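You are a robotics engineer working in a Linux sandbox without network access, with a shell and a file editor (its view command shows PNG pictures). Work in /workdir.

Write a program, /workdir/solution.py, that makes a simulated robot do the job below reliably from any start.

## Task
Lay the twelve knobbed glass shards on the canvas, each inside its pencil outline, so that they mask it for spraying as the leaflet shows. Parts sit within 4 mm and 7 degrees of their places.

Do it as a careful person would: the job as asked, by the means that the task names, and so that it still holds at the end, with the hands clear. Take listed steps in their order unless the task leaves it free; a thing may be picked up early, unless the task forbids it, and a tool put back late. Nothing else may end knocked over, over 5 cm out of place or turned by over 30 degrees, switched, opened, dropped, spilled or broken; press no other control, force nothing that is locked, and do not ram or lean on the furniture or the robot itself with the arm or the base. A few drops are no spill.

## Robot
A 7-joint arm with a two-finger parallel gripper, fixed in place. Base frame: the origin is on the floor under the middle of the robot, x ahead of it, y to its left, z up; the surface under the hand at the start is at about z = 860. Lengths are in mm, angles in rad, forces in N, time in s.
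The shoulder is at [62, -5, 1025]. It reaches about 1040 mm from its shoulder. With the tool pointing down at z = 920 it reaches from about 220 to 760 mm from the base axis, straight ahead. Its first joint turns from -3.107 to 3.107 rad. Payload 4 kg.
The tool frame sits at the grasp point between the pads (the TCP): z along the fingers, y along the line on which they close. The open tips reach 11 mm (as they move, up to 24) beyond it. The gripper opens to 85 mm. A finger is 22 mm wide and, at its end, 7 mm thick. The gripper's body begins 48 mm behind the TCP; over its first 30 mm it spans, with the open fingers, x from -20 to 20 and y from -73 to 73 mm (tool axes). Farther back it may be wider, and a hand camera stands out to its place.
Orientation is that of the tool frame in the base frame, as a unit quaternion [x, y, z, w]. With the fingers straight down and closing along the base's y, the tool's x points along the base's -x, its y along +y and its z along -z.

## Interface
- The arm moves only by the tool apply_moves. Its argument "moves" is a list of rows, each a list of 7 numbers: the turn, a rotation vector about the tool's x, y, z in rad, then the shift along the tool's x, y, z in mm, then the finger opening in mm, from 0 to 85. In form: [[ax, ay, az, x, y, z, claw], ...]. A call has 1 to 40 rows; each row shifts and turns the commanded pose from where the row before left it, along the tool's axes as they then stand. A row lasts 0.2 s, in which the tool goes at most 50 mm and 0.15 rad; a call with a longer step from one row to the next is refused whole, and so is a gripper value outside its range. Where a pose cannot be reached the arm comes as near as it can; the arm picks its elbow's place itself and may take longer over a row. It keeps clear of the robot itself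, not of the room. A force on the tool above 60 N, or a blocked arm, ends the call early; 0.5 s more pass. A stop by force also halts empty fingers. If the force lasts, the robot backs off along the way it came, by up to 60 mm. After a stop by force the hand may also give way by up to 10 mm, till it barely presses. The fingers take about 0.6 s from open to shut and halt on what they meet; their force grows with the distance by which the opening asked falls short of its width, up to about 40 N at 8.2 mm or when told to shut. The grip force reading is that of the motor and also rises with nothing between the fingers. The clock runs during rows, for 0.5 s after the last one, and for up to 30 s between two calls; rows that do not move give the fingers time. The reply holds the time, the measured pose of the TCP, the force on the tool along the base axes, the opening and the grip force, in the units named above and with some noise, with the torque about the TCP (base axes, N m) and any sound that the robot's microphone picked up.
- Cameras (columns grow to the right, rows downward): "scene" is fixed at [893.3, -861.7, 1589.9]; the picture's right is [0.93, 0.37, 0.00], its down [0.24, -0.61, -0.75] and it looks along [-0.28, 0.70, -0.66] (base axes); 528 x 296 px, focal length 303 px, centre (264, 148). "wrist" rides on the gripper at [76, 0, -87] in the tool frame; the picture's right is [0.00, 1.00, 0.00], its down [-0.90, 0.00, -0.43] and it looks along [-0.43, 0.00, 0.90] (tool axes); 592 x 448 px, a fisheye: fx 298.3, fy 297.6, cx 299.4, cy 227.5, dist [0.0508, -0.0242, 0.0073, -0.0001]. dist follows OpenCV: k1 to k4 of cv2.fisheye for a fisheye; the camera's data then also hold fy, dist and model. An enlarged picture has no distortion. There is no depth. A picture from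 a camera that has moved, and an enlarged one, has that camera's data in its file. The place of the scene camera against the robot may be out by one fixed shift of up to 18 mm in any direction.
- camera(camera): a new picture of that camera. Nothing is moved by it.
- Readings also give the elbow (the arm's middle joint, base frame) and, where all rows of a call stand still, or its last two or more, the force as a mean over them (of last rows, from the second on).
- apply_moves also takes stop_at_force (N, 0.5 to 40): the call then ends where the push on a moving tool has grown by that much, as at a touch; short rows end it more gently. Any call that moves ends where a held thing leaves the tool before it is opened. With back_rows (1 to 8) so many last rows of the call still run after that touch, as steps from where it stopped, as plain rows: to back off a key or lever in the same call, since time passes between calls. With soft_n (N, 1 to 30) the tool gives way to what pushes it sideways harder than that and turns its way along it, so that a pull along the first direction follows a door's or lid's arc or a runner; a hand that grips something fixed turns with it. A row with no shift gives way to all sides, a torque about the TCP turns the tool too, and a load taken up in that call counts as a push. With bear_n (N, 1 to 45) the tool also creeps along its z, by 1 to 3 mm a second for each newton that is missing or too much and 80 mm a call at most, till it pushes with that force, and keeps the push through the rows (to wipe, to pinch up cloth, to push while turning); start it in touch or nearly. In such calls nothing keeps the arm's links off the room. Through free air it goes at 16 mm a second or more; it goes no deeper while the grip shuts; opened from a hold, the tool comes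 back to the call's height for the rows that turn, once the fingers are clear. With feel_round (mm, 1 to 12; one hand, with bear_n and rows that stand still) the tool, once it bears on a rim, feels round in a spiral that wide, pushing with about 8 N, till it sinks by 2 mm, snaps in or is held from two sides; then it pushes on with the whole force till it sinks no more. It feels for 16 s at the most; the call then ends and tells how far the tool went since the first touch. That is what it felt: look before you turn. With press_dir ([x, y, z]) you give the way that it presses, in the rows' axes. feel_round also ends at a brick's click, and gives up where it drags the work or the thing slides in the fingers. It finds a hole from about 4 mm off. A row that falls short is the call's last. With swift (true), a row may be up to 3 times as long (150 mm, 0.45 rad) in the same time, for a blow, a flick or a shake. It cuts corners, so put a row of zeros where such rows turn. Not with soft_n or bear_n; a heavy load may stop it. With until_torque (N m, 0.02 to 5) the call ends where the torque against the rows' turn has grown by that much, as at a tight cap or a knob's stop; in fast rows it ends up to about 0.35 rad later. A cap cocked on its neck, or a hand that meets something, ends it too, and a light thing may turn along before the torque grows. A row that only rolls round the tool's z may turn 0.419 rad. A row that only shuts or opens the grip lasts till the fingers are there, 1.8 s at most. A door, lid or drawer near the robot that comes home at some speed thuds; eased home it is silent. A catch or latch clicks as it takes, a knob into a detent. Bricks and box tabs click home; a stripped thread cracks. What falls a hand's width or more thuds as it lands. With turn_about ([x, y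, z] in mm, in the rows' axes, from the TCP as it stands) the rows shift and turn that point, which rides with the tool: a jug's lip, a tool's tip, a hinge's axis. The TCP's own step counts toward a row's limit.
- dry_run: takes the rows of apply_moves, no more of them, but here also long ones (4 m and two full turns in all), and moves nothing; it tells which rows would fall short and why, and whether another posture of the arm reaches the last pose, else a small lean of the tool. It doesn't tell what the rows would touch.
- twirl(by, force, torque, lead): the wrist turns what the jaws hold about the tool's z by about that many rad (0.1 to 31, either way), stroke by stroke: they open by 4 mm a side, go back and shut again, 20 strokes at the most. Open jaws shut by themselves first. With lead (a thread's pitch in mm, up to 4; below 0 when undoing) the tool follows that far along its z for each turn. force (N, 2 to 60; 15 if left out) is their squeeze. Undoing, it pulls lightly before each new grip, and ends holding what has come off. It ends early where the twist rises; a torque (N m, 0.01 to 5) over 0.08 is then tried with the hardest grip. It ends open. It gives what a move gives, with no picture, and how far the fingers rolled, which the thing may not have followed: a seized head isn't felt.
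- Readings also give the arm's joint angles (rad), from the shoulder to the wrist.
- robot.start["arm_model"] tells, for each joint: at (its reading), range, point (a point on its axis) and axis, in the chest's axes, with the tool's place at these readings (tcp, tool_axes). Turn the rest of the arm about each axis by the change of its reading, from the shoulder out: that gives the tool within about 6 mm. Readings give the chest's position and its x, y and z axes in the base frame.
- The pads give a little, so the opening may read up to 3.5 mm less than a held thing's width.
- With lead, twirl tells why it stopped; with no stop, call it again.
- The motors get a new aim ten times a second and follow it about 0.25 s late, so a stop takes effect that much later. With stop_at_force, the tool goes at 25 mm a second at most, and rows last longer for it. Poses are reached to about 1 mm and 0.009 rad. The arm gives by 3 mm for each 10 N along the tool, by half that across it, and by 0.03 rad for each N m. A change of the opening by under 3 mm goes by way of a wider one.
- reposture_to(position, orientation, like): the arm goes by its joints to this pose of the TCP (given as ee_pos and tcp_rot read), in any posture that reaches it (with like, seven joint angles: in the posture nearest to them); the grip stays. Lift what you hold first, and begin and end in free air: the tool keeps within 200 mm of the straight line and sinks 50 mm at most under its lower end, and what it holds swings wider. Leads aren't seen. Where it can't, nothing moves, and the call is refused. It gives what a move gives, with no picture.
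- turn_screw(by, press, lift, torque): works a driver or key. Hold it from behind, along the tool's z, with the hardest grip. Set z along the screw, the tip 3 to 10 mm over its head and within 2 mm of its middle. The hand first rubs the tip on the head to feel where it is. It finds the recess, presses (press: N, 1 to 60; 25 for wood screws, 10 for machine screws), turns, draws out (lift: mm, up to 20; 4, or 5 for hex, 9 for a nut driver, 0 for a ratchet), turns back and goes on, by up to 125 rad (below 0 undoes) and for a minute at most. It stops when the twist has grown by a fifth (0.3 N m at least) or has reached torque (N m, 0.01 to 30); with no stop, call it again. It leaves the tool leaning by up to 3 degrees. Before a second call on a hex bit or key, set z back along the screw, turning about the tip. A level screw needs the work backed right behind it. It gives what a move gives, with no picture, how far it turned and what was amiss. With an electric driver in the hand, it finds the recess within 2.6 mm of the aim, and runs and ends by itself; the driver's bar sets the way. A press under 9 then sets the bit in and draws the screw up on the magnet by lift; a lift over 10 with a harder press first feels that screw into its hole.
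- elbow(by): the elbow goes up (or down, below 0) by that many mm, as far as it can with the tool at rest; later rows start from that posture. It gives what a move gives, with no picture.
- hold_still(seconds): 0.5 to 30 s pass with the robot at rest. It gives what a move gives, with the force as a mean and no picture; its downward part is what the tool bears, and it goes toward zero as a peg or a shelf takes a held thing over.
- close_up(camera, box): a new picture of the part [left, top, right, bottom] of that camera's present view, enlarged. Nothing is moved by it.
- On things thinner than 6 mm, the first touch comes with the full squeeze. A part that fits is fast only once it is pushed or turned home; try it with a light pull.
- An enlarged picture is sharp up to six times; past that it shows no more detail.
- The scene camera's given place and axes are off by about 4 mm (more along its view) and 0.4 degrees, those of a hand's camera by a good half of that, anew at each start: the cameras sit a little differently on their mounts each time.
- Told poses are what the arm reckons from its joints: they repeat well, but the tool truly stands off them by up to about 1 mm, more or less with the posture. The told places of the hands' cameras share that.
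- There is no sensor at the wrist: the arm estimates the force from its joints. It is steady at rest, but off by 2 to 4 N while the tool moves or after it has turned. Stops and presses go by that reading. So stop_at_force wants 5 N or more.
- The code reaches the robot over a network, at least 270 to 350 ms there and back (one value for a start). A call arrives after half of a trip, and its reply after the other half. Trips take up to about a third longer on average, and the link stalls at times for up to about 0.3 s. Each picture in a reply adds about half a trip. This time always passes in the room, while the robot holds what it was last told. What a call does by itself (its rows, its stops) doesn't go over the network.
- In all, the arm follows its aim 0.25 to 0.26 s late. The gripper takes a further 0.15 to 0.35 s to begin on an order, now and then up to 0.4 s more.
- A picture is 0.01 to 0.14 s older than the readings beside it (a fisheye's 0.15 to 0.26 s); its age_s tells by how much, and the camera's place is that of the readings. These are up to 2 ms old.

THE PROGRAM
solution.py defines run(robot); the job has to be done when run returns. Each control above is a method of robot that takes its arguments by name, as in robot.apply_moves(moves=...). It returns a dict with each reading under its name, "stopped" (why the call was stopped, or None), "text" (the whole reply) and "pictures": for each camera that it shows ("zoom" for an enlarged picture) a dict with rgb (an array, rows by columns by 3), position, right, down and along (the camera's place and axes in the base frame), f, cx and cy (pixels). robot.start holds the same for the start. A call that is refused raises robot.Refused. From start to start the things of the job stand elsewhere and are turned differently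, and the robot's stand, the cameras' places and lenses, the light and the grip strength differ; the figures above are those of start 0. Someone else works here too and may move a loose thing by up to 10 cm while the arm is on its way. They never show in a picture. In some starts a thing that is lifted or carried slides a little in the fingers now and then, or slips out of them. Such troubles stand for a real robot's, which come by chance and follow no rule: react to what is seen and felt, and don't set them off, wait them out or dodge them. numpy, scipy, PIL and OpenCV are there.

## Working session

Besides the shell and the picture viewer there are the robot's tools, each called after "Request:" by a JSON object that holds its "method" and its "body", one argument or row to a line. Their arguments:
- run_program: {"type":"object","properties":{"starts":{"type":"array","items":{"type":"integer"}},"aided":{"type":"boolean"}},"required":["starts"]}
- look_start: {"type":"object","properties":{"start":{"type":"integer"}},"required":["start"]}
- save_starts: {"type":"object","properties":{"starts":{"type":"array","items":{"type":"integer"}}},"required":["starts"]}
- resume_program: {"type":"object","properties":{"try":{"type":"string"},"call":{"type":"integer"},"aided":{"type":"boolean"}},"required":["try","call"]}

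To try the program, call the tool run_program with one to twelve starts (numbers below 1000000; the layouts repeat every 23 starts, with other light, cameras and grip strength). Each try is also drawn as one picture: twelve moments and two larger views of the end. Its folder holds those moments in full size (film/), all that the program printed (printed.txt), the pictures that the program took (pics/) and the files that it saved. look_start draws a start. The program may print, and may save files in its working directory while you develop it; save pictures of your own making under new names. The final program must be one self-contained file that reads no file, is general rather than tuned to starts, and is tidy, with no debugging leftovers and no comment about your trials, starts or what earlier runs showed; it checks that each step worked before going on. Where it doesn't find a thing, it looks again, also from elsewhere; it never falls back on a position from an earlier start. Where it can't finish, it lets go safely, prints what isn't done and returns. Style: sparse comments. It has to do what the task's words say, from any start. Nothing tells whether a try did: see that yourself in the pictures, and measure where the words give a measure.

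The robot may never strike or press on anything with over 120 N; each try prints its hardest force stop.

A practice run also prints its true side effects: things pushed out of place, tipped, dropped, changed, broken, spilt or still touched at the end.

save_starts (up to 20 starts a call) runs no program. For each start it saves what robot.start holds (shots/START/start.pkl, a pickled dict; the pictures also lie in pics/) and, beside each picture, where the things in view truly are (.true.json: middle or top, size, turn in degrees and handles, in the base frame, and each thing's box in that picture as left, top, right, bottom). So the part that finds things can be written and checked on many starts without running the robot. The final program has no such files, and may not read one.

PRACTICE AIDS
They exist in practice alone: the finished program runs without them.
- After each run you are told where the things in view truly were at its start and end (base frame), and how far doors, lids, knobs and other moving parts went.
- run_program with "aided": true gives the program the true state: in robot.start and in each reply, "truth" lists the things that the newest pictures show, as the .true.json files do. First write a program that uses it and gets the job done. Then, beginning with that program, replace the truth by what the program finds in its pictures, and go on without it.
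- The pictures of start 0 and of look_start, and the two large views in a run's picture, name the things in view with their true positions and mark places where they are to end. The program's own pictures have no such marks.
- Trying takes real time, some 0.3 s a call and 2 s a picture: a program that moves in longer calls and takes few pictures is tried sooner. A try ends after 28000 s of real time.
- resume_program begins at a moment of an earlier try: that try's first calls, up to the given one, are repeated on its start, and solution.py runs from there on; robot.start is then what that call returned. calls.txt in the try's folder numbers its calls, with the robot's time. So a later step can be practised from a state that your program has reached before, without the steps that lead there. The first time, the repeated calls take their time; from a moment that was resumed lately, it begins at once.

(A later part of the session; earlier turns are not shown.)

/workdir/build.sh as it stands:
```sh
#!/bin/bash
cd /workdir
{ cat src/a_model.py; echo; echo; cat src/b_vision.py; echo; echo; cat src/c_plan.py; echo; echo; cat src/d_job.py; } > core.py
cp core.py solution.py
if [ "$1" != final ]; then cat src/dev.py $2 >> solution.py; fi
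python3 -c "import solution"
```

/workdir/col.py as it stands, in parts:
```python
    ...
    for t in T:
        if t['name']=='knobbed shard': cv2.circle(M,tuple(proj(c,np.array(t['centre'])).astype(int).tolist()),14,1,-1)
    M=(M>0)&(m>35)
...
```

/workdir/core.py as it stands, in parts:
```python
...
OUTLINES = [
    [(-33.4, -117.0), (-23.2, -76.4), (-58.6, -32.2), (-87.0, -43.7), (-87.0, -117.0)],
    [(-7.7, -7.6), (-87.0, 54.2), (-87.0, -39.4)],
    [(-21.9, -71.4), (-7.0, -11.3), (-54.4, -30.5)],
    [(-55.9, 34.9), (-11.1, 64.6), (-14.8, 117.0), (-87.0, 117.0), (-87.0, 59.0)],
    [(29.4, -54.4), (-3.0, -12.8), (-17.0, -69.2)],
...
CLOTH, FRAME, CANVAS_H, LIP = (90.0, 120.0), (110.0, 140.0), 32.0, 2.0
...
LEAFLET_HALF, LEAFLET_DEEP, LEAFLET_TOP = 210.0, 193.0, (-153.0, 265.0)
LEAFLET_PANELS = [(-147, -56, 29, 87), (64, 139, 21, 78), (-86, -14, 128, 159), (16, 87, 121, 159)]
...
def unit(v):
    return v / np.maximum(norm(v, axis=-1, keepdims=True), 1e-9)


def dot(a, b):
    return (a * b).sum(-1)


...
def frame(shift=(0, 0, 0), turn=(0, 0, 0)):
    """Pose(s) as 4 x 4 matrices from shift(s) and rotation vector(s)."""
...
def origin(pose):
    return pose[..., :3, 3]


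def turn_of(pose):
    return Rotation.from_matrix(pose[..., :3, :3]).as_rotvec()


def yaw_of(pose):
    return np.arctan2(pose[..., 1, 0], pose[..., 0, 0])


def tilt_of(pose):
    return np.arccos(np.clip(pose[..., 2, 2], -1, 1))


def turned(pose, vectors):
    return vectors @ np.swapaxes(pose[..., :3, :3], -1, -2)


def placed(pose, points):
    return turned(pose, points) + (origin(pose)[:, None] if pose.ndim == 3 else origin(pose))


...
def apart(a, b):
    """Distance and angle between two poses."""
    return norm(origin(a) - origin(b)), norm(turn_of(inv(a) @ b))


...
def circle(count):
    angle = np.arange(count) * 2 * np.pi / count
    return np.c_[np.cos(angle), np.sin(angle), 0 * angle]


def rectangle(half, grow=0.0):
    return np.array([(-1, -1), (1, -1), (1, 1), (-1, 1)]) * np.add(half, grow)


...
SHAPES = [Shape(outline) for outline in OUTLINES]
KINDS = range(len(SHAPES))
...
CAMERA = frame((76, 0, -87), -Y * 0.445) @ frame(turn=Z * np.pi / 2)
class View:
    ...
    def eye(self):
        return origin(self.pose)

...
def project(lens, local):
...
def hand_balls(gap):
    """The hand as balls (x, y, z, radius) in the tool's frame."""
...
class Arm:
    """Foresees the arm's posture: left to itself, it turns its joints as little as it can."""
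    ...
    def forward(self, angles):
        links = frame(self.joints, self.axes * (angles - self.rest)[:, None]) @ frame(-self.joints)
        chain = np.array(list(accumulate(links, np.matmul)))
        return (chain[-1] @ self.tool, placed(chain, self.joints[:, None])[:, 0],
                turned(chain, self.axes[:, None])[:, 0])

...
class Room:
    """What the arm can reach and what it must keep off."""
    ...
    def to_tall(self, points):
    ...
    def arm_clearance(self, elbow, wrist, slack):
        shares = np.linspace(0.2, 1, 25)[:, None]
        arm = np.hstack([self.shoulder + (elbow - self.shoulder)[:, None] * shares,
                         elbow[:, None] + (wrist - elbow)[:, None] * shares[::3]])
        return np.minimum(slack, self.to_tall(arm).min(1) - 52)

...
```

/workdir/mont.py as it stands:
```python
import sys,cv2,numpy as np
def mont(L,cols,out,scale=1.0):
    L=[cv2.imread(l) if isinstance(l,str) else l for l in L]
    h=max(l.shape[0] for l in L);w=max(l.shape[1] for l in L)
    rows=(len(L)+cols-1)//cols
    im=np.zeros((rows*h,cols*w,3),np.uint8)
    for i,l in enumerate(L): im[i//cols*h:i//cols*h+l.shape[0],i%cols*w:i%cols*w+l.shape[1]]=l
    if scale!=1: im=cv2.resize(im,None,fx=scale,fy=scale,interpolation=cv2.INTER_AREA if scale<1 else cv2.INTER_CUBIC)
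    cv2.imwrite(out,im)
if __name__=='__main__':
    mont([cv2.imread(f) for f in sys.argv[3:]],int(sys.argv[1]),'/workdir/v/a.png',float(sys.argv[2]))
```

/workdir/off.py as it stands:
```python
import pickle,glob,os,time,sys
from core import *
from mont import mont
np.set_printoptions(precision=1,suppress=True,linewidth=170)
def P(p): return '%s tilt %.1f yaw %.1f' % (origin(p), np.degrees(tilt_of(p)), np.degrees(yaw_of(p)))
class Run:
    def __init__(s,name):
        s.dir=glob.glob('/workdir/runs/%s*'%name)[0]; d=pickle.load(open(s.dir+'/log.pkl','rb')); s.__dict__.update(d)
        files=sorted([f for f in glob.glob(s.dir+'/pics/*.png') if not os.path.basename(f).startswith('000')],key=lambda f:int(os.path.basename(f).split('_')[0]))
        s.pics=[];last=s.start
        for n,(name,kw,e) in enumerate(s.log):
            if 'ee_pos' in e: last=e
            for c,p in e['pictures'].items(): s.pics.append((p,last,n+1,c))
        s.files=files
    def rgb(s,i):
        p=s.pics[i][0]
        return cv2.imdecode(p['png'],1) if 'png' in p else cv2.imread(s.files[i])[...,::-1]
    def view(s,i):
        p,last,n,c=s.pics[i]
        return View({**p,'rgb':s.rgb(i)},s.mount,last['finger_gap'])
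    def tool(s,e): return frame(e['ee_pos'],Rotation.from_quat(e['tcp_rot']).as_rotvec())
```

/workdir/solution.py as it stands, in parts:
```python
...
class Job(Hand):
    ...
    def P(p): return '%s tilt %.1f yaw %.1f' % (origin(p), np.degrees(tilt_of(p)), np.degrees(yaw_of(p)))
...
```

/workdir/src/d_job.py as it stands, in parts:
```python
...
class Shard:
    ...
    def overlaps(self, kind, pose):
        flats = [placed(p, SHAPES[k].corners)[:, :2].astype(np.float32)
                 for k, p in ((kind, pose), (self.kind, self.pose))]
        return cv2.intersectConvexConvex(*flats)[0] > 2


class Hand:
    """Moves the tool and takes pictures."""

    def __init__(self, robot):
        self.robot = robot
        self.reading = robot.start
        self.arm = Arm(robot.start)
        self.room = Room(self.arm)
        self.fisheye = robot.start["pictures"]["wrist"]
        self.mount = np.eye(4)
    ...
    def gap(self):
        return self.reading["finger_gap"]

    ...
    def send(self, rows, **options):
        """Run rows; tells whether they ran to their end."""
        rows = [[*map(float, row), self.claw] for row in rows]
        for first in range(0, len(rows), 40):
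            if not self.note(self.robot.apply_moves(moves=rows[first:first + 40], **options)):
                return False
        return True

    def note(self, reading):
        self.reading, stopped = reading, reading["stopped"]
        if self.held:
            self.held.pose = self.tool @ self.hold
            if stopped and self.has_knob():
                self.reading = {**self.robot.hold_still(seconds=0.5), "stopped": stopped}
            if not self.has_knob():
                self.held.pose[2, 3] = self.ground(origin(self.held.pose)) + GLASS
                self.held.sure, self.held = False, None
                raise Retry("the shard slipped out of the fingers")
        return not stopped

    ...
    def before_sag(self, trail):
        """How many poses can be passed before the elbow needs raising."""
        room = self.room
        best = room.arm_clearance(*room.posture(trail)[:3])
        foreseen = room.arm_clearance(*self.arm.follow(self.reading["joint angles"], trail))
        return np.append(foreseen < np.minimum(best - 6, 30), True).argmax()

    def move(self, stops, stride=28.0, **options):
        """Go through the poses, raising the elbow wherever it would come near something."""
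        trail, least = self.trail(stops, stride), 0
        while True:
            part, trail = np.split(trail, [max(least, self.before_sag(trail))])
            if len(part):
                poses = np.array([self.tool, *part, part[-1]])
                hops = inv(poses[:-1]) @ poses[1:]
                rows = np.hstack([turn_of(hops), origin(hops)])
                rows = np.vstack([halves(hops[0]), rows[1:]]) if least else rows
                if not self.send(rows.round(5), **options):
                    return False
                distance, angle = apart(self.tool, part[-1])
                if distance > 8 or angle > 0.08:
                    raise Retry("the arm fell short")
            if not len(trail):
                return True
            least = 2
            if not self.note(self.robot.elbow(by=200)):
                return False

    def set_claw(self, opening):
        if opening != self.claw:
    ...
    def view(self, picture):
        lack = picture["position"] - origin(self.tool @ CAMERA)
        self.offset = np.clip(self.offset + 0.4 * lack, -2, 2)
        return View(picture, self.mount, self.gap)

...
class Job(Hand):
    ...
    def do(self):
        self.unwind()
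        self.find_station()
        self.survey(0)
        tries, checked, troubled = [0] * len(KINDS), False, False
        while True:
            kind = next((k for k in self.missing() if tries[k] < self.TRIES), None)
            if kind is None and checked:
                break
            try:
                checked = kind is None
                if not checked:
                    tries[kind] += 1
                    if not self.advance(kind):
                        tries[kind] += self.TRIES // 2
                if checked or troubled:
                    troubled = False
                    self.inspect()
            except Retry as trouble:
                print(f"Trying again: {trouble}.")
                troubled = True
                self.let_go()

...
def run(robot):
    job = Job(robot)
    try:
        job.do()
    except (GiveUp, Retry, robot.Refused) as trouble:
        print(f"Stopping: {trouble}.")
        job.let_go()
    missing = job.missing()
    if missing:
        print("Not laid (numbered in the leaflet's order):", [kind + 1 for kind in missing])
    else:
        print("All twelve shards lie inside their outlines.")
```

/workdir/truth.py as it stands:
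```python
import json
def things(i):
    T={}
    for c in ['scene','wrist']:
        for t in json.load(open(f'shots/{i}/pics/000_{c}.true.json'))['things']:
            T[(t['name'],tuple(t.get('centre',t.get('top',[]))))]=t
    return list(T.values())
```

```bash
cd /workdir && python3 - <<'E'
p='src/d_job.py'; s=open(p).read()
s=s.replace('''                rows = np.hstack([turn_of(hops), origin(hops)])
                rows = np.vstack([halves(hops[0]), rows[1:]]) if least else rows
                if not self.send(rows.round(5), **options):
''','''                if not self.send(np.hstack([turn_of(hops), origin(hops)]).round(5), **options):
''').replace('''            least = 2
            if not self.note(self.robot.elbow(by=200)):
                return False
''','''            if not self.note(self.robot.elbow(by=200)):
                return False
            trail, least = np.vstack([self.trail(trail[:1], stride), trail[1:]]), 3
''')
open(p,'w').write(s)
E
./build.sh dev
cat > mock.py <<'E'
"""Offline stand-in: kinematics, crude contact, ray-cast pictures."""
import os,sys,pickle,time
os.environ['OMP_NUM_THREADS']='1';os.environ['OPENBLAS_NUM_THREADS']='1'
sys.path.insert(0,'/workdir')
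from core import *
import solution
from truth import things
cv2.setNumThreads(1)
ORDER=[11,8,6,10,7,4,3,0,1,5,2,9]
SIZES=[np.ptp(s.corners,axis=0)[[1,0]] for s in SHAPES]
def prism(flat,z0,z1):
    flat=np.array(flat,float)[:,:2]; e=np.roll(flat,-1,0)-flat; n=unit(np.c_[e[:,1],-e[:,0],0*e[:,0]])
    N=np.vstack([n,Z,-Z]); d=np.r_[dot(n[:,:2],flat),z1,-z0]
    return N,d,np.vstack([np.c_[flat,np.full(len(flat),z)] for z in(z0,z1)])
TEX=np.full((2400,1800),255,np.uint8)
for o in OUTLINES: cv2.polylines(TEX,[((np.array(o)+CLOTH)*10).round().astype(np.int32)],True,90,6)
TEX=cv2.GaussianBlur(TEX,(0,0),1.5)
class Refused(Exception): pass
class Mock:
    Refused=Refused
    def __init__(s,i,slip=0,nudge=0,seed=0):
        s.start=pickle.load(open(f'/workdir/shots/{i%23}/start.pkl','rb')); s.rng=np.random.default_rng(i+seed)
        s.arm=Arm(s.start); s.room=Room(s.arm); s.q=np.array(s.start['joint angles']); s.gap=85.; s.t=0; s.n=s.pics=s.elbows=0
        s.cmd=s.arm.forward(s.q)[0]; s.slip,s.nudge=slip,nudge; s.ev=[]; s.least=(99,0); s.picks=0
        T=things(i%23); y0={8:-30,10:-30,11:-80,17:-80}.get(i%23,-130); s.y0=y0
        s.room.canvas=frame((565,y0,892)); s.room.leaflet=frame((426,y0,860)); s.room.cans=[np.array(c,float) for c in((653,y0+508,812),(480,y0+715,860),(600,y0+630,860))]
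        s.shards={}
        for t in T:
            if t['name']=='knobbed shard':
                k=int(np.argmin([norm(z-t['size'][:2]) for z in SIZES])); c=SHAPES[k].corners
                s.shards[k]=s.rest(k,frame(t['centre'],Z*np.radians(t['yaw']-90))@frame(-(c.max(0)+c.min(0))/2),False)
        for k in KINDS:
            while k not in s.shards:
                p=frame((s.rng.uniform(470,660),y0+s.rng.choice([-1,1])*s.rng.uniform(220,400),870),Z*s.rng.uniform(0,7))
                if s.free(k,p): s.shards[k]=s.rest(k,p,False); s.ev.append('made%d'%k)
        s.held=None; s.mount=frame(s.rng.normal(0,1.5,3),s.rng.normal(0,.003,3)); s.bias=np.append(unit(s.rng.normal(size=2)),0)
    def free(s,k,p):
        c=placed(p,SHAPES[k].points*1.1)
        if (abs(placed(inv(s.room.canvas),c)[:,:2])<FRAME).all(1).any() or s.room.to_tall(c).min()<5: return False
        return not any(Shard(j,q,{}).overlaps(k,p) for j,q in s.shards.items() if j!=k)
    def height(s,P,but=None,others=True):
        h=np.full(len(P),860.)
        for sd in(-1,1): h[(abs(P[:,:2]-(560,s.y0+305*sd))<(125,140)).all(1)]=866
        L=abs(placed(inv(s.room.canvas),P)[:,:2]); h[(L<FRAME).all(1)]=894; h[(L<CLOTH).all(1)]=892
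        for k,p in s.shards.items():
            if k!=but and others and norm(origin(p)-P.mean(0))<200:
                z=p[2,3]-((P[:,:2]-p[:2,3])@p[:2,2])/p[2,2]; L=placed(inv(p),np.c_[P[:,:2],z]); N,d,_=prism(SHAPES[k].corners,-9,9)
                h=np.where((L@N.T<d).all(1),np.maximum(h,z+20*(norm(L[:,:2],axis=1)<8)),h)
        return h
    def under(s,k): return np.vstack([SHAPES[k].corners]+[SHAPES[k].points[::2]*f for f in(1,.8,.6,.4,.2)])-4*Z
    def rest(s,k,p,others=True):
        from scipy.optimize import linprog
        p=frame(origin(p),Z*yaw_of(p)); P=placed(p,s.under(k)); h=s.height(P,k,others); D=P[:,:2]-p[:2,3]
        a,b,c=linprog([0,0,1],-np.c_[D,np.ones(len(D))],-h,bounds=[(-.7,.7),(-.7,.7),(0,None)]).x
        n=unit(np.array([-a,-b,1])); return frame((*p[:2,3],c+4),unit(np.cross(Z,n))*np.arccos(n[2]))@frame(turn=Z*yaw_of(p))
    @property
    def tool(s): return s.arm.forward(s.q)[0]
    def reply(s,stopped=None):
        T,j,_=s.arm.forward(s.q); s.n+=1; s.t+=.9
        if s.n>2500: raise SystemExit('too many calls')
        return {'stopped':stopped,'time':round(s.t,1),'ee_pos':(origin(T)+s.rng.normal(0,.15,3)).round(1).tolist(),'tcp_rot':Rotation.from_matrix(T[:3,:3]).as_quat().round(3).tolist(),'force':[0,0,0],'finger_gap':s.gap,'joint angles':s.q.round(3).tolist(),'elbow':j[3].tolist(),'pictures':{},'text':''}
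    def ik(s,goal):
        for _ in range(4):
            T,j,a=s.arm.forward(s.q); J=np.hstack([np.cross(a,origin(T)-j),a*300]).T; e=np.r_[origin(goal)-origin(T),300*turn_of(goal@inv(T))]
            if norm(e)<.02: break
            s.q=np.clip(s.q+J.T@np.linalg.solve(J@J.T+30*np.eye(6),e),*s.arm.ranges.T)
        if s.held is not None: s.shards[s.held]=s.tool@s.hold
    def touch(s):
        T,j,_=s.arm.forward(s.q); b=hand_balls(s.gap); P=placed(T,b[:,:3])
        tall=min(s.room.arm_clearance(j[3:4],j[5:6],99)[0]+6,(s.room.to_tall(P)-b[:,3]).min())
        low=(P[:,2]-b[:,3]-s.height(P,s.held)).min()+1
        if s.held is not None:
            U=placed(s.shards[s.held],s.under(s.held)); low=min(low,(U[:,2]-s.height(U,s.held)).min()); tall=min(tall,s.room.to_tall(U).min()+8)
        s.least=min(s.least,(round(float(tall)),s.n+1)); return low
    def apply_moves(s,moves,stop_at_force=None):
        M=np.array(moves)
        if len(M)>40 or norm(M[:,3:6],axis=1).max()>50 or any(norm(r[:3])>(.419 if not r[[0,1,3,4,5]].any() else .15) for r in M): raise Refused('row too long')
        for i,r in enumerate(M):
            old=s.cmd; s.cmd=s.cmd@frame(r[3:6],r[:3]); s.ik(s.cmd); s.t+=.2
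            if s.held is not None and r[6]>17: k=s.held; s.held=None; z=s.shards[k][2,3]; s.shards[k]=s.rest(k,s.shards[k]); z-=s.shards[k][2,3]; z>4 and s.ev.append('fall%d@%d'%(z,s.n+1))
            if s.held is None:
                s.gap=r[6]
                if r[6]<16 and not r[:6].any() and i==0:
                    for k,p in s.shards.items():
                        h=inv(s.tool)@p; c=placed(h,Z*14)
                        if abs(c[0])<11 and abs(c[1])<8 and -10<c[2]<26: h[1,3]-=c[1]; s.held,s.hold,s.gap=k,h,16.4; s.picks+=1
            if s.touch()<-2.5 and r[:6].any() and s.cmd[2,3]<old[2,3]+.3:
                s.ev.append('%s@%d'%('touch' if stop_at_force else 'HIT',s.n+1)); s.cmd=old; s.ik(old); return s.reply('force')
            if s.held is not None and norm(r[3:6])>8 and s.rng.random()<s.slip:
                if s.rng.random()<.5:
                    s.hold=frame(s.rng.normal(0,2,3)*(1,0,1))@s.hold@frame(Z*14)@frame(turn=Z*s.rng.normal(0,.1)+s.hold[1,:3]*s.rng.normal(0,.06))@frame(-Z*14); s.ev.append('slide@%d'%(s.n+1))
                else:
                    k=s.held; s.held=None; s.gap=6; s.shards[k]=s.rest(k,frame(s.rng.normal(0,8,3))@s.shards[k]@frame(turn=Z*s.rng.normal(0,.2))); s.ev.append('slip%d(%.0f)@%d'%(k,np.degrees(tilt_of(s.shards[k])),s.n+1)); return s.reply('left')
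        if s.held is None and len(M)>6 and s.rng.random()<s.nudge:
            k=min(s.shards,key=lambda k:norm(origin(s.shards[k])-origin(s.cmd)))
            for _ in range(30):
                p=frame(s.rng.uniform(-70,70,3))@s.shards[k]@frame(turn=Z*s.rng.normal(0,.4))
                if s.free(k,p) and norm(p[:2,3]-(62,0))<800 and s.cmd[2,3]>920: s.shards[k]=s.rest(k,p); s.ev.append('moved%d@%d'%(k,s.n+1)); break
        s.ik(frame(s.rng.normal(0,.45,3))@s.cmd@frame(turn=s.rng.normal(0,.003,3)))
        return s.reply()
    def hold_still(s,seconds): return s.reply()
    def elbow(s,by):
        s.elbows+=1
        for _ in range(60):
            T,j,a=s.arm.forward(s.q); n=np.linalg.svd(np.hstack([np.cross(a,origin(T)-j),a*300]).T)[2][-1]*.06
            d=[s.arm.forward(s.q+w*n)[1][3,2]-j[3,2] for w in(1,-1)]
            if max(d)<.5: break
            s.q=s.q+n*(1 if d[0]>d[1] else -1); s.ik(s.cmd)
        s.t+=1; return s.reply()
    def render(s,lens,pose,rays):
        true=pose; eye=origin(true); H,W=rays.shape[:2]; D=(rays@true[:3,:3].T).astype(np.float32)
        depth=np.where(D[...,2]<-.01,(860-eye[2])/np.minimum(D[...,2],-.01),1e6); rgb=np.zeros((H,W,3),np.float32)+(150,146,140)
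        G,K=(60,98,80),(170,110,55); R=s.room
        O=[(frame((560,s.y0+305*d,860)),prism(rectangle((125,140)),0,6),(50,50,52)) for d in(-1,1)]
        O+=[(R.canvas,prism(rectangle(CLOTH),-32,0),None)]+[(R.canvas@frame(c),prism(rectangle(h),-32,2),(185,148,85)) for c,h in(((100,0,0),(10,140)),((-100,0,0),(10,140)),((0,130,0),(90,10)),((0,-130,0),(90,10)))]
        u=unit(np.insert(LEAFLET_TOP,1,0)); S=R.leaflet.copy(); S[:3,:3]=S[:3,:3]@np.column_stack([Y,u,np.cross(Y,u)])
        O+=[(S,prism(rectangle((210,153))+(0,153),-2,0),(215,212,205))]+[(S,prism([(a,c),(b,c),(b,d),(a,d)],0,.3),G) for a,b,c,d in LEAFLET_PANELS]
        O+=[(frame(c),prism(circle(20)*33,0,200),(40,50,120)) for c in R.cans]
        for k,p in s.shards.items(): O+=[(p,prism(SHAPES[k].corners,-4,0),G),(p,prism(circle(20)*8.05,0,20),K)]
        for p,(N,d,V),col in O:
            L=placed(inv(true)@p,V); box=(slice(None),slice(None))
            if L[:,2].max()<0: continue
            if L[:,2].min()>15:
                px=project(lens,L); m=3+(lens.get('dist') is not None)*.15*np.ptp(px,axis=0).max(); lo=np.maximum(px.min(0)-m,0).astype(int); hi=np.minimum(px.max(0)+m,(W,H)).astype(int)
                if (hi<=lo).any(): continue
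                box=(slice(lo[1],hi[1]),slice(lo[0],hi[0]))
            e=placed(inv(p),eye); num=(d-N@e).astype(np.float32); Nw=turned(p,N).astype(np.float32); Db=D[box]
            t0=np.zeros(Db.shape[:2],np.float32); t1=depth[box].astype(np.float32); sh=t0.copy()
            for n,nu in zip(Nw,num):
                den=Db@n; t=nu/(den+1e-12); m=(den<0)&(t>t0); t0=np.where(m,t,t0); sh=np.where(m,np.float32(.75+.25*n[2]),sh); t1=np.where(den>=0,np.minimum(t1,t),t1)
            hit=(t0<t1)&(t0>0)
            if col is None:
                L=placed(inv(p),eye+Db[hit]*t0[hit][:,None]); ij=((L[:,:2]+CLOTH)*10).round().astype(int); c=TEX[ij[:,1].clip(0,2399),ij[:,0].clip(0,1799)][:,None]*np.array([.9,.88,.82])
            else: c=sh[hit][:,None]*col
            rgb[box][hit]=c; depth[box][hit]=t0[hit]
        s.pics+=1; s.n+=1; s.t+=.4
        return cv2.GaussianBlur(rgb,(0,0),.6).astype(np.uint8)
    def shot(s,lens,turn,rays):
        told=frame(s.bias)@s.tool@CAMERA@turn
        return {**lens,'rgb':s.render(lens,s.tool@CAMERA@s.mount@turn,rays),'position':origin(told),'right':told[:3,0],'down':told[:3,1],'along':told[:3,2]}
    def unproject(s,px):
        l=s.start['pictures']['wrist']; u=(px-(l['cx'],l['cy']))/(l['f'],l['fy']); r=norm(u,axis=-1,keepdims=True)+1e-9
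        a=np.linspace(0,1.6,500); th=np.interp(r,a*np.polyval([*l['dist'][::-1],1],a*a),a); return np.concatenate([u/r*np.sin(th),np.cos(th)],-1)
    def camera(s,camera):
        return {'pictures':{'wrist':s.shot(s.start['pictures']['wrist'],np.eye(4),s.unproject(np.dstack(np.meshgrid(np.arange(592),np.arange(448)))+.5))}}
    def close_up(s,camera,box):
        l,t,r,b=box
        if r-l<8 or b-t<8: raise Refused('box')
        a=s.unproject(np.array([(l+r)/2,(t+b)/2])); x=unit(np.cross(Y,a)); turn=np.eye(4); turn[:3,:3]=np.column_stack([x,np.cross(a,x),a])
        c=s.unproject(np.array([(l,t),(r,t),(l,b),(r,b)],float))@turn[:3,:3]; f=296/abs(c[:,:2]/c[:,2:]).max()
        g=(np.dstack(np.meshgrid(np.arange(592),np.arange(592)))+.5-296)/f
        return {'pictures':{'zoom':s.shot({'f':f,'cx':296,'cy':296},turn,np.dstack([g,np.ones((592,592))]))}}
def trial(i,slip=0,nudge=0,prep=None):
    os.chdir('/workdir'); m=Mock(i,slip,nudge); d=f'/workdir/mk/{i}'; os.makedirs(d,exist_ok=True); os.chdir(d); t=time.time()
    if prep: prep(m)
    import io,contextlib,importlib
    importlib.reload(solution); buf=io.StringIO()
    with contextlib.redirect_stdout(buf): solution.run(m)
    e=[apart(p,m.room.canvas@SHAPES[k].home) for k,p in sorted(m.shards.items())]; e=np.array(e); bad=[k for k in KINDS if e[k,0]>3 or e[k,1]>.08]
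    print(i,'OK' if not bad else 'BAD%s'%bad,'err %.1f'%e[:,0].max(),'calls',m.n,'pics',m.pics,'picks',m.picks,'elb',m.elbows,'least',m.least,' '.join(m.ev)[:300],'%.0fs'%(time.time()-t),'|',buf.getvalue().replace('Trying again: ','').replace('All twelve shards lie inside their outlines.','').replace('the shard slipped out of the fingers','slip').replace('\n',' ')[:400],flush=True)
if __name__=='__main__':
    for i in sys.argv[3:]: trial(int(i),float(sys.argv[1]),float(sys.argv[2]))
E
timeout 550 python3 mock.py 0 0 3; tail -5 mk/3/dev.txt | cut -c1-250
```

```text
3 OK err 1.7 calls 282 pics 107 picks 12 elb 5 least (24, 178)  39s |  
[282] fit_shard pics [106] kind 9 [ 594.6 -119.4  895.7] tilt 0.2 yaw -0.0 s=0.93 moved 0.1 0.0s
[282] fit_shard pics [106] kind 1 [ 504.5 -128.1  895.1] tilt 1.2 yaw -0.4 s=0.81 moved 0.6 0.0s
[282] fit_shard pics [106] kind 3 [512.3 -47.  895.2] tilt 0.2 yaw -0.1 s=0.88 moved 0.1 0.0s
[282] fit_shard pics [106] kind 5 [ 540.9 -102.   895.6] tilt 1.5 yaw 0.1 s=0.77 moved 0.2 0.0s
[282] END [(0, 0.7), (1, 1.5), (2, 0.4), (3, 1.5), (4, 1.3), (5, 1.5), (6, 1.2), (7, 0.2), (8, 0.5), (9, 1.0), (10, 1.5), (11, 1.4)]
```

```bash
cd /workdir && (python3 mock.py 0 0 $(seq 0 11) > m1.txt 2>&1 & python3 mock.py 0 0 $(seq 12 22) > m2.txt 2>&1; wait); cat m1.txt m2.txt
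```

```text
0 OK err 0.9 calls 317 pics 127 picks 12 elb 5 least (21, 181)  48s |  
1 OK err 1.1 calls 303 pics 113 picks 12 elb 7 least (20, 108)  51s |  
2 OK err 1.2 calls 279 pics 107 picks 12 elb 4 least (22, 182)  41s |  
3 OK err 1.7 calls 282 pics 107 picks 12 elb 5 least (24, 178)  47s |  
4 OK err 1.7 calls 296 pics 109 picks 12 elb 7 least (17, 44) touch@118 touch@181 touch@223 touch@262 48s |  
5 OK err 0.9 calls 307 pics 116 picks 13 elb 5 least (18, 199)  42s |  
6 OK err 1.9 calls 296 pics 113 picks 12 elb 5 least (18, 165)  39s |  
7 OK err 1.7 calls 281 pics 108 picks 12 elb 3 least (18, 181)  41s |  
8 OK err 0.9 calls 294 pics 110 picks 12 elb 6 least (15, 88)  41s |  
9 OK err 2.1 calls 319 pics 116 picks 12 elb 12 least (26, 178)  40s |  
10 OK err 0.9 calls 288 pics 109 picks 12 elb 6 least (11, 193)  39s |  
11 OK err 1.0 calls 288 pics 109 picks 12 elb 4 least (-10, 220) touch@145 touch@254 39s |  
12 OK err 1.7 calls 346 pics 130 picks 14 elb 3 least (23, 85) touch@310 touch@314 touch@336 53s |  
13 OK err 2.2 calls 277 pics 105 picks 12 elb 6 least (15, 46)  48s |  
14 OK err 1.2 calls 292 pics 110 picks 12 elb 6 least (19, 104) touch@91 42s |  
15 OK err 1.4 calls 288 pics 106 picks 12 elb 10 least (11, 230)  45s |  
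16 OK err 0.9 calls 310 pics 115 picks 13 elb 8 least (12, 190) touch@132 touch@152 touch@241 45s |  
17 OK err 1.1 calls 304 pics 113 picks 12 elb 6 least (22, 89) touch@123 42s |  
18 OK err 1.5 calls 293 pics 108 picks 12 elb 8 least (18, 198) touch@94 touch@283 40s |  
19 OK err 1.6 calls 320 pics 118 picks 13 elb 9 least (20, 110) touch@167 43s |  
20 OK err 1.6 calls 281 pics 106 picks 12 elb 6 least (25, 184)  38s |  
21 OK err 1.9 calls 333 pics 122 picks 13 elb 9 least (23, 100) touch@246 39s |  
22 BAD[0, 1, 2, 3, 4, 5, 6, 7, 8, 9, 10, 11] err 473.7 calls 17 pics 3 picks 0 elb 5 least (40, 17)  3s | Stopping: the arm fell short. ion.py", line 1348, in run     _run(Spy())     ~~~~^^^^^^^   File "/workdir/solution.py", line 1279, in run     job.let_go()     ~~~~~~~~~~^^   File "/workdir/solution.py", line 1340, in g     try: r = f(self, *a, **k)              ~^^^^^^^^^^^^^^^   File "/workdir/solution.py", line 1251, in let_go     self.release()     ~~~~~~~~~~~~^^   File "/workdir/solution.py", 
```

```bash
cd /workdir && head -24 mk/22/dev.txt | cut -c1-170; echo; grep -E "^\[(21[2-9]|22[0-2])\]|find_cans" mk/11/dev.txt | cut -c1-200; grep -h find_cans mk/*/dev.txt | sed -E 's/\.[0-9]+//g' | cut -c40-
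```

```text
[0] > do
[1]    apply_moves 11 t 3.1 [374.1, -42.2, 1195.5] F [0, 0, 0] gap 85.0  j [-2.22, -0.09, -1.9, 1.34, -0.08, 1.76, -0.5]  
[1] > find_station
[2]    apply_moves 10 t 6.0 [478.1, -41.2, 1193.4] F [0, 0, 0] gap 85.0  j [-2.48, -0.23, -2.05, 1.25, -0.26, 1.59, 0.28]  
[3] find_leaflet pics [0] [ 424.4 -128.8  860. ] tilt 0.0 yaw 0.0 0.4s
[3] find_frame pics [0] [ 563.6 -129.9  892. ] tilt 0.0 yaw 0.0 1.1s
[4]    apply_moves 8 t 8.9 [478.7, -108.3, 1021.6] F [0, 0, 0] gap 85.0 arm 146 dz -2 j [-2.38, -0.09, -1.99, 2.04, -0.25, 0.58, 0.3]  
[5] match_lines pics [1] [ 564.1 -129.9  890. ] tilt 0.0 yaw -0.3 0.5s
[6]    apply_moves 5 t 11.2 [529.7, -122.2, 1037.8] F [0, 0, 0] gap 85.0 arm 96 dz -28 j [-2.8, -0.49, -2.12, 1.47, -0.48, 1.3, 0.45]  
[7]    elbow 0 t 13.1 [532.2, -113.2, 1037.6] F [0, 0, 0] gap 85.0 arm 112 dz -7 j [-3.05, -0.37, -2.59, 1.48, -0.23, 1.21, 0.25]  
[8]    apply_moves 4 t 14.8 [556.3, -126.4, 1045.3] F [0, 0, 0] gap 85.0 arm 66 dz -21 j [-3.05, -0.62, -2.38, 1.13, -0.39, 1.59, 0.34]  
[9]    elbow 0 t 16.7 [557.4, -120.5, 1045.2] F [0, 0, 0] gap 85.0 arm 68 dz -19 j [-3.05, -0.6, -2.42, 1.14, -0.37, 1.57, 0.32]  
[10]    apply_moves 2 t 18.0 [564.5, -128.2, 1047.7] F [0, 0, 0] gap 85.0 arm 46 dz -30 j [-3.05, -0.71, -2.28, 1.0, -0.48, 1.72, 0.37]  
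[11] match_lines pics [2] [ 563.1 -129.9  891. ] tilt 0.0 yaw -0.3 0.3s
[12]    elbow 0 t 20.3 [565.4, -123.9, 1048.2] F [0, 0, 0] gap 85.0 arm 48 dz -28 j [-3.05, -0.7, -2.3, 1.01, -0.46, 1.71, 0.36]  
[13]    apply_moves 4 t 22.0 [560.8, -144.3, 1047.7] F [0, 0, 0] gap 85.0 arm 43 dz -35 j [-3.05, -0.72, -2.21, 1.01, -0.51, 1.72, 0.58]  
[13] RETRY find_station the arm fell short
[13] RETRY do the arm fell short
[13] > let_go
[14]    elbow 0 t 23.9 [563.6, -129.0, 1047.6] F [0, 0, 0] gap 85.0 arm 50 dz -28 j [-3.05, -0.69, -2.31, 1.02, -0.45, 1.69, 0.54]  
[15]    apply_moves 4 t 25.6 [558.6, -150.9, 1062.4] F [0, 0, 0] gap 85.0 arm 39 dz -41 j [-3.05, -0.74, -2.12, 0.97, -0.57, 1.78, 0.6]  
[16]    elbow 0 t 27.5 [562.4, -139.8, 1062.9] F [0, 0, 0] gap 85.0 arm 44 dz -34 j [-3.05, -0.72, -2.2, 0.96, -0.52, 1.76, 0.57]  
[17]    apply_moves 4 t 29.2 [558.6, -153.8, 1077.6] F [0, 0, 0] gap 85.0 arm 35 dz -46 j [-3.05, -0.76, -2.04, 0.91, -0.62, 1.85, 0.62]  
[17] RETRY let_go the arm fell short

[34] find_cans pics [0, 8, 10, 12, 14, 16, 18] [[597.7992569950891, 539.9224571180001, 860.0122062265157]] 3.3s
[212]    apply_moves 2 t 354.8 [593.7, 8.7, 922.1] F [0, 0, 0] gap 23.0 arm 86 dz -0 j [0.03, 0.54, 0.03, 1.55, -0.03, 0.91, 0.01]  
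[213]    apply_moves 5 t 356.7 [594.3, 10.2, 952.0] F [0, 0, 0] gap 23.0 arm 91 dz 0 j [0.03, 0.52, 0.03, 1.48, -0.03, 1.01, 0.01]  
[213] > examine kind 8 [597.5  10.  894.2] tilt 0.6 yaw -0.0
[214]    apply_moves 4 t 358.4 [545.5, 8.8, 990.9] F [0, 0, 0] gap 30.0 arm 127 dz -0 j [0.03, 0.32, 0.02, 1.69, -0.01, 0.91, 0.01]  
[215] fit_shard pics [82] kind 8 [597.9  10.2 894.3] tilt 0.8 yaw 0.1 s=0.69 moved 0.5 0.0s
[215] fit_canvas pics [82] [565.9 -79.9 892. ] tilt 0.0 yaw -0.1 s=1.00 mount [-0.   2.3  1.5] [-1.6 -1.  -0.4] 0.0s
[215] > advance 9
[215] > examine kind 9 [658.4 324.3 867.3] tilt 1.2 yaw -0.1
[216]    apply_moves 13 t 362.3 [607.9, 314.2, 967.3] F [0, 0, 0] gap 30.0 arm 72 dz -0 j [0.53, 0.68, -0.04, 1.16, 0.1, 1.1, -0.39]  
[218]    apply_moves 6 t 364.8 [577.7, 309.2, 940.6] F [0, 0, 0] gap 30.0 arm 121 dz -2 j [0.86, 0.5, 0.27, 1.78, 0.42, 0.35, -0.83]  
[219] identify pics [83, 84] [(9, 0.94, '[658.2 323.  870. ] tilt 0.1 yaw -0.1'), (2, 0.58, '')] 0.3s
[219] > plan kind 9 [658.2 323.  870. ] tilt 0.1 yaw -0.1
[219] plan -> pitch 0.30 goal [595.9 -68.6 896. ] tilt 0.0 yaw -0.1
[219] > pick kind 9 [658.2 323.  870. ] tilt 0.1 yaw -0.1
[220]    apply_moves 8 t 367.7 [653.8, 324.3, 927.7] F [0, 0, 0] gap 30.0 arm 50 dz -0 j [0.65, 0.82, 0.12, 1.03, 0.12, 1.08, -0.79]  
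[221] fit_shard pics [85] kind 9 [657.7 323.2 870. ] tilt 0.1 yaw -0.1 s=0.91 moved 0.5 0.0s
[222]    apply_moves 8 t 370.6 [652.4, 324.2, 898.7] F [0, 0, 0] gap 30.0 arm 48 dz -0 j [0.65, 0.83, 0.13, 1.11, 0.12, 0.97, -0.82]  
16, 18] [[649, 378, 860], [597, 494, 860]] 3s
1, 83, 85] [[478, 582, 860], [597, 498, 860], [653, 378, 860]] 3s
16, 18] [[596, 494, 860], [651, 378, 860]] 3s
16, 18] [[478, 682, 859], [653, 478, 859], [601, 602, 859]] 3s
16, 18] [[597, 539, 860]] 3s
16, 18] [[648, 377, 860], [596, 489, 860]] 3s
16, 18] [[653, 378, 860], [597, 494, 860]] 3s
16, 18] [[596, 494, 860], [652, 378, 860]] 3s
16, 18] [[595, 494, 860], [647, 374, 860]] 3s
16, 18] [[649, 377, 859], [597, 489, 859]] 3s
16, 18] [[596, 539, 860]] 3s
16, 18] [[596, 494, 860], [647, 374, 860]] 3s
16, 18] [[597, 489, 860], [653, 377, 860]] 3s
16, 18] [[596, 494, 860], [648, 374, 860]] 3s
16, 18] [[647, 377, 860], [596, 489, 860]] 3s
16, 18] [[651, 377, 860], [596, 489, 860]] 2s
16, 18] [[651, 377, 860], [595, 489, 860]] 3s
16, 18] [[647, 374, 860], [595, 494, 860]] 3s
16, 18] [[647, 377, 860], [596, 489, 860]] 3s
16, 18] [[648, 374, 860], [597, 494, 860]] 3s
16, 18] [[596, 491, 860], [652, 379, 860]] 2s
16, 18] [[476, 686, 860], [651, 478, 860]] 2s
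16, 18] [[653, 378, 860], [597, 490, 860]] 2s
```

```bash
cd /workdir && python3 - <<'E'
from off import *
for i in range(23):
    s=pickle.load(open(f'shots/{i}/start.pkl','rb')); print(i,s['ee_pos'],s['joint angles'])
R=Run('006')
mont([R.files[i] for i in (0,12,14,16,18,15)],3,'v/a.png',0.9)
E
```

```text
0 [329.1, 183.6, 1171.6] [0.374, 0.037, -0.232, 1.422, 0.009, 1.681, 2.539]
1 [372.5, -307.3, 1088.1] [-0.503, 0.307, 0.396, 1.372, -0.117, 1.485, -2.248]
2 [436.4, -111.0, 1113.7] [0.183, 0.197, 0.604, 1.449, -0.113, 1.529, -2.724]
3 [306.3, 218.4, 1205.5] [0.716, 0.054, -0.005, 1.293, 0.0, 1.794, 2.423]
4 [234.4, -294.4, 1137.4] [-0.991, 0.065, 0.052, 1.499, -0.003, 1.578, -2.096]
5 [340.3, 160.7, 1174.6] [0.307, 0.033, -0.218, 1.414, 0.007, 1.695, 2.621]
6 [359.7, -110.7, 1162.2] [-0.227, 0.01, 0.136, 1.477, -0.002, 1.653, -2.78]
7 [361.9, -102.9, 1168.9] [-0.202, 0.01, 0.133, 1.456, -0.002, 1.676, -2.805]
8 [377.7, -314.5, 1120.1] [-0.59, 0.321, 0.29, 1.241, -0.091, 1.592, -2.276]
9 [452.5, 81.7, 1123.1] [-0.529, 0.377, -1.103, 1.353, 0.333, 1.607, 2.613]
10 [378.1, -224.8, 1150.1] [-0.325, 0.182, 0.377, 1.333, -0.066, 1.641, -2.45]
11 [347.2, -300.2, 1136.6] [-0.679, 0.243, 0.18, 1.29, -0.042, 1.613, -2.29]
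12 [431.3, 158.4, 1173.0] [0.049, 0.258, -0.503, 1.185, 0.126, 1.728, 2.623]
13 [452.3, 85.7, 1088.0] [-0.539, 0.396, -1.115, 1.456, 0.356, 1.506, 2.578]
14 [342.5, -306.2, 1131.0] [-0.679, 0.243, 0.204, 1.307, -0.047, 1.595, -2.264]
15 [215.8, -307.5, 1150.3] [-1.086, 0.072, 0.024, 1.45, -0.003, 1.618, -2.033]
16 [366.5, 88.5, 1161.5] [2.091, -0.394, 1.283, 1.506, 0.384, 1.738, 2.379]
17 [403.4, -221.1, 1128.3] [-0.288, 0.227, 0.384, 1.347, -0.086, 1.583, -2.478]
18 [364.9, -90.2, 1171.1] [-0.159, 0.012, 0.136, 1.447, -0.002, 1.686, -2.848]
19 [232.5, -295.7, 1163.6] [-1.042, 0.07, 0.005, 1.412, 0.0, 1.662, -2.094]
20 [214.4, -308.7, 1120.5] [-1.07, 0.073, 0.045, 1.543, -0.003, 1.527, -2.026]
21 [447.4, -105.3, 1115.5] [0.223, 0.227, 0.649, 1.415, -0.136, 1.545, -2.724]
22 [374.0, -42.1, 1189.6] [-2.162, -0.463, -1.244, 1.358, -0.464, 1.902, -2.351]
```

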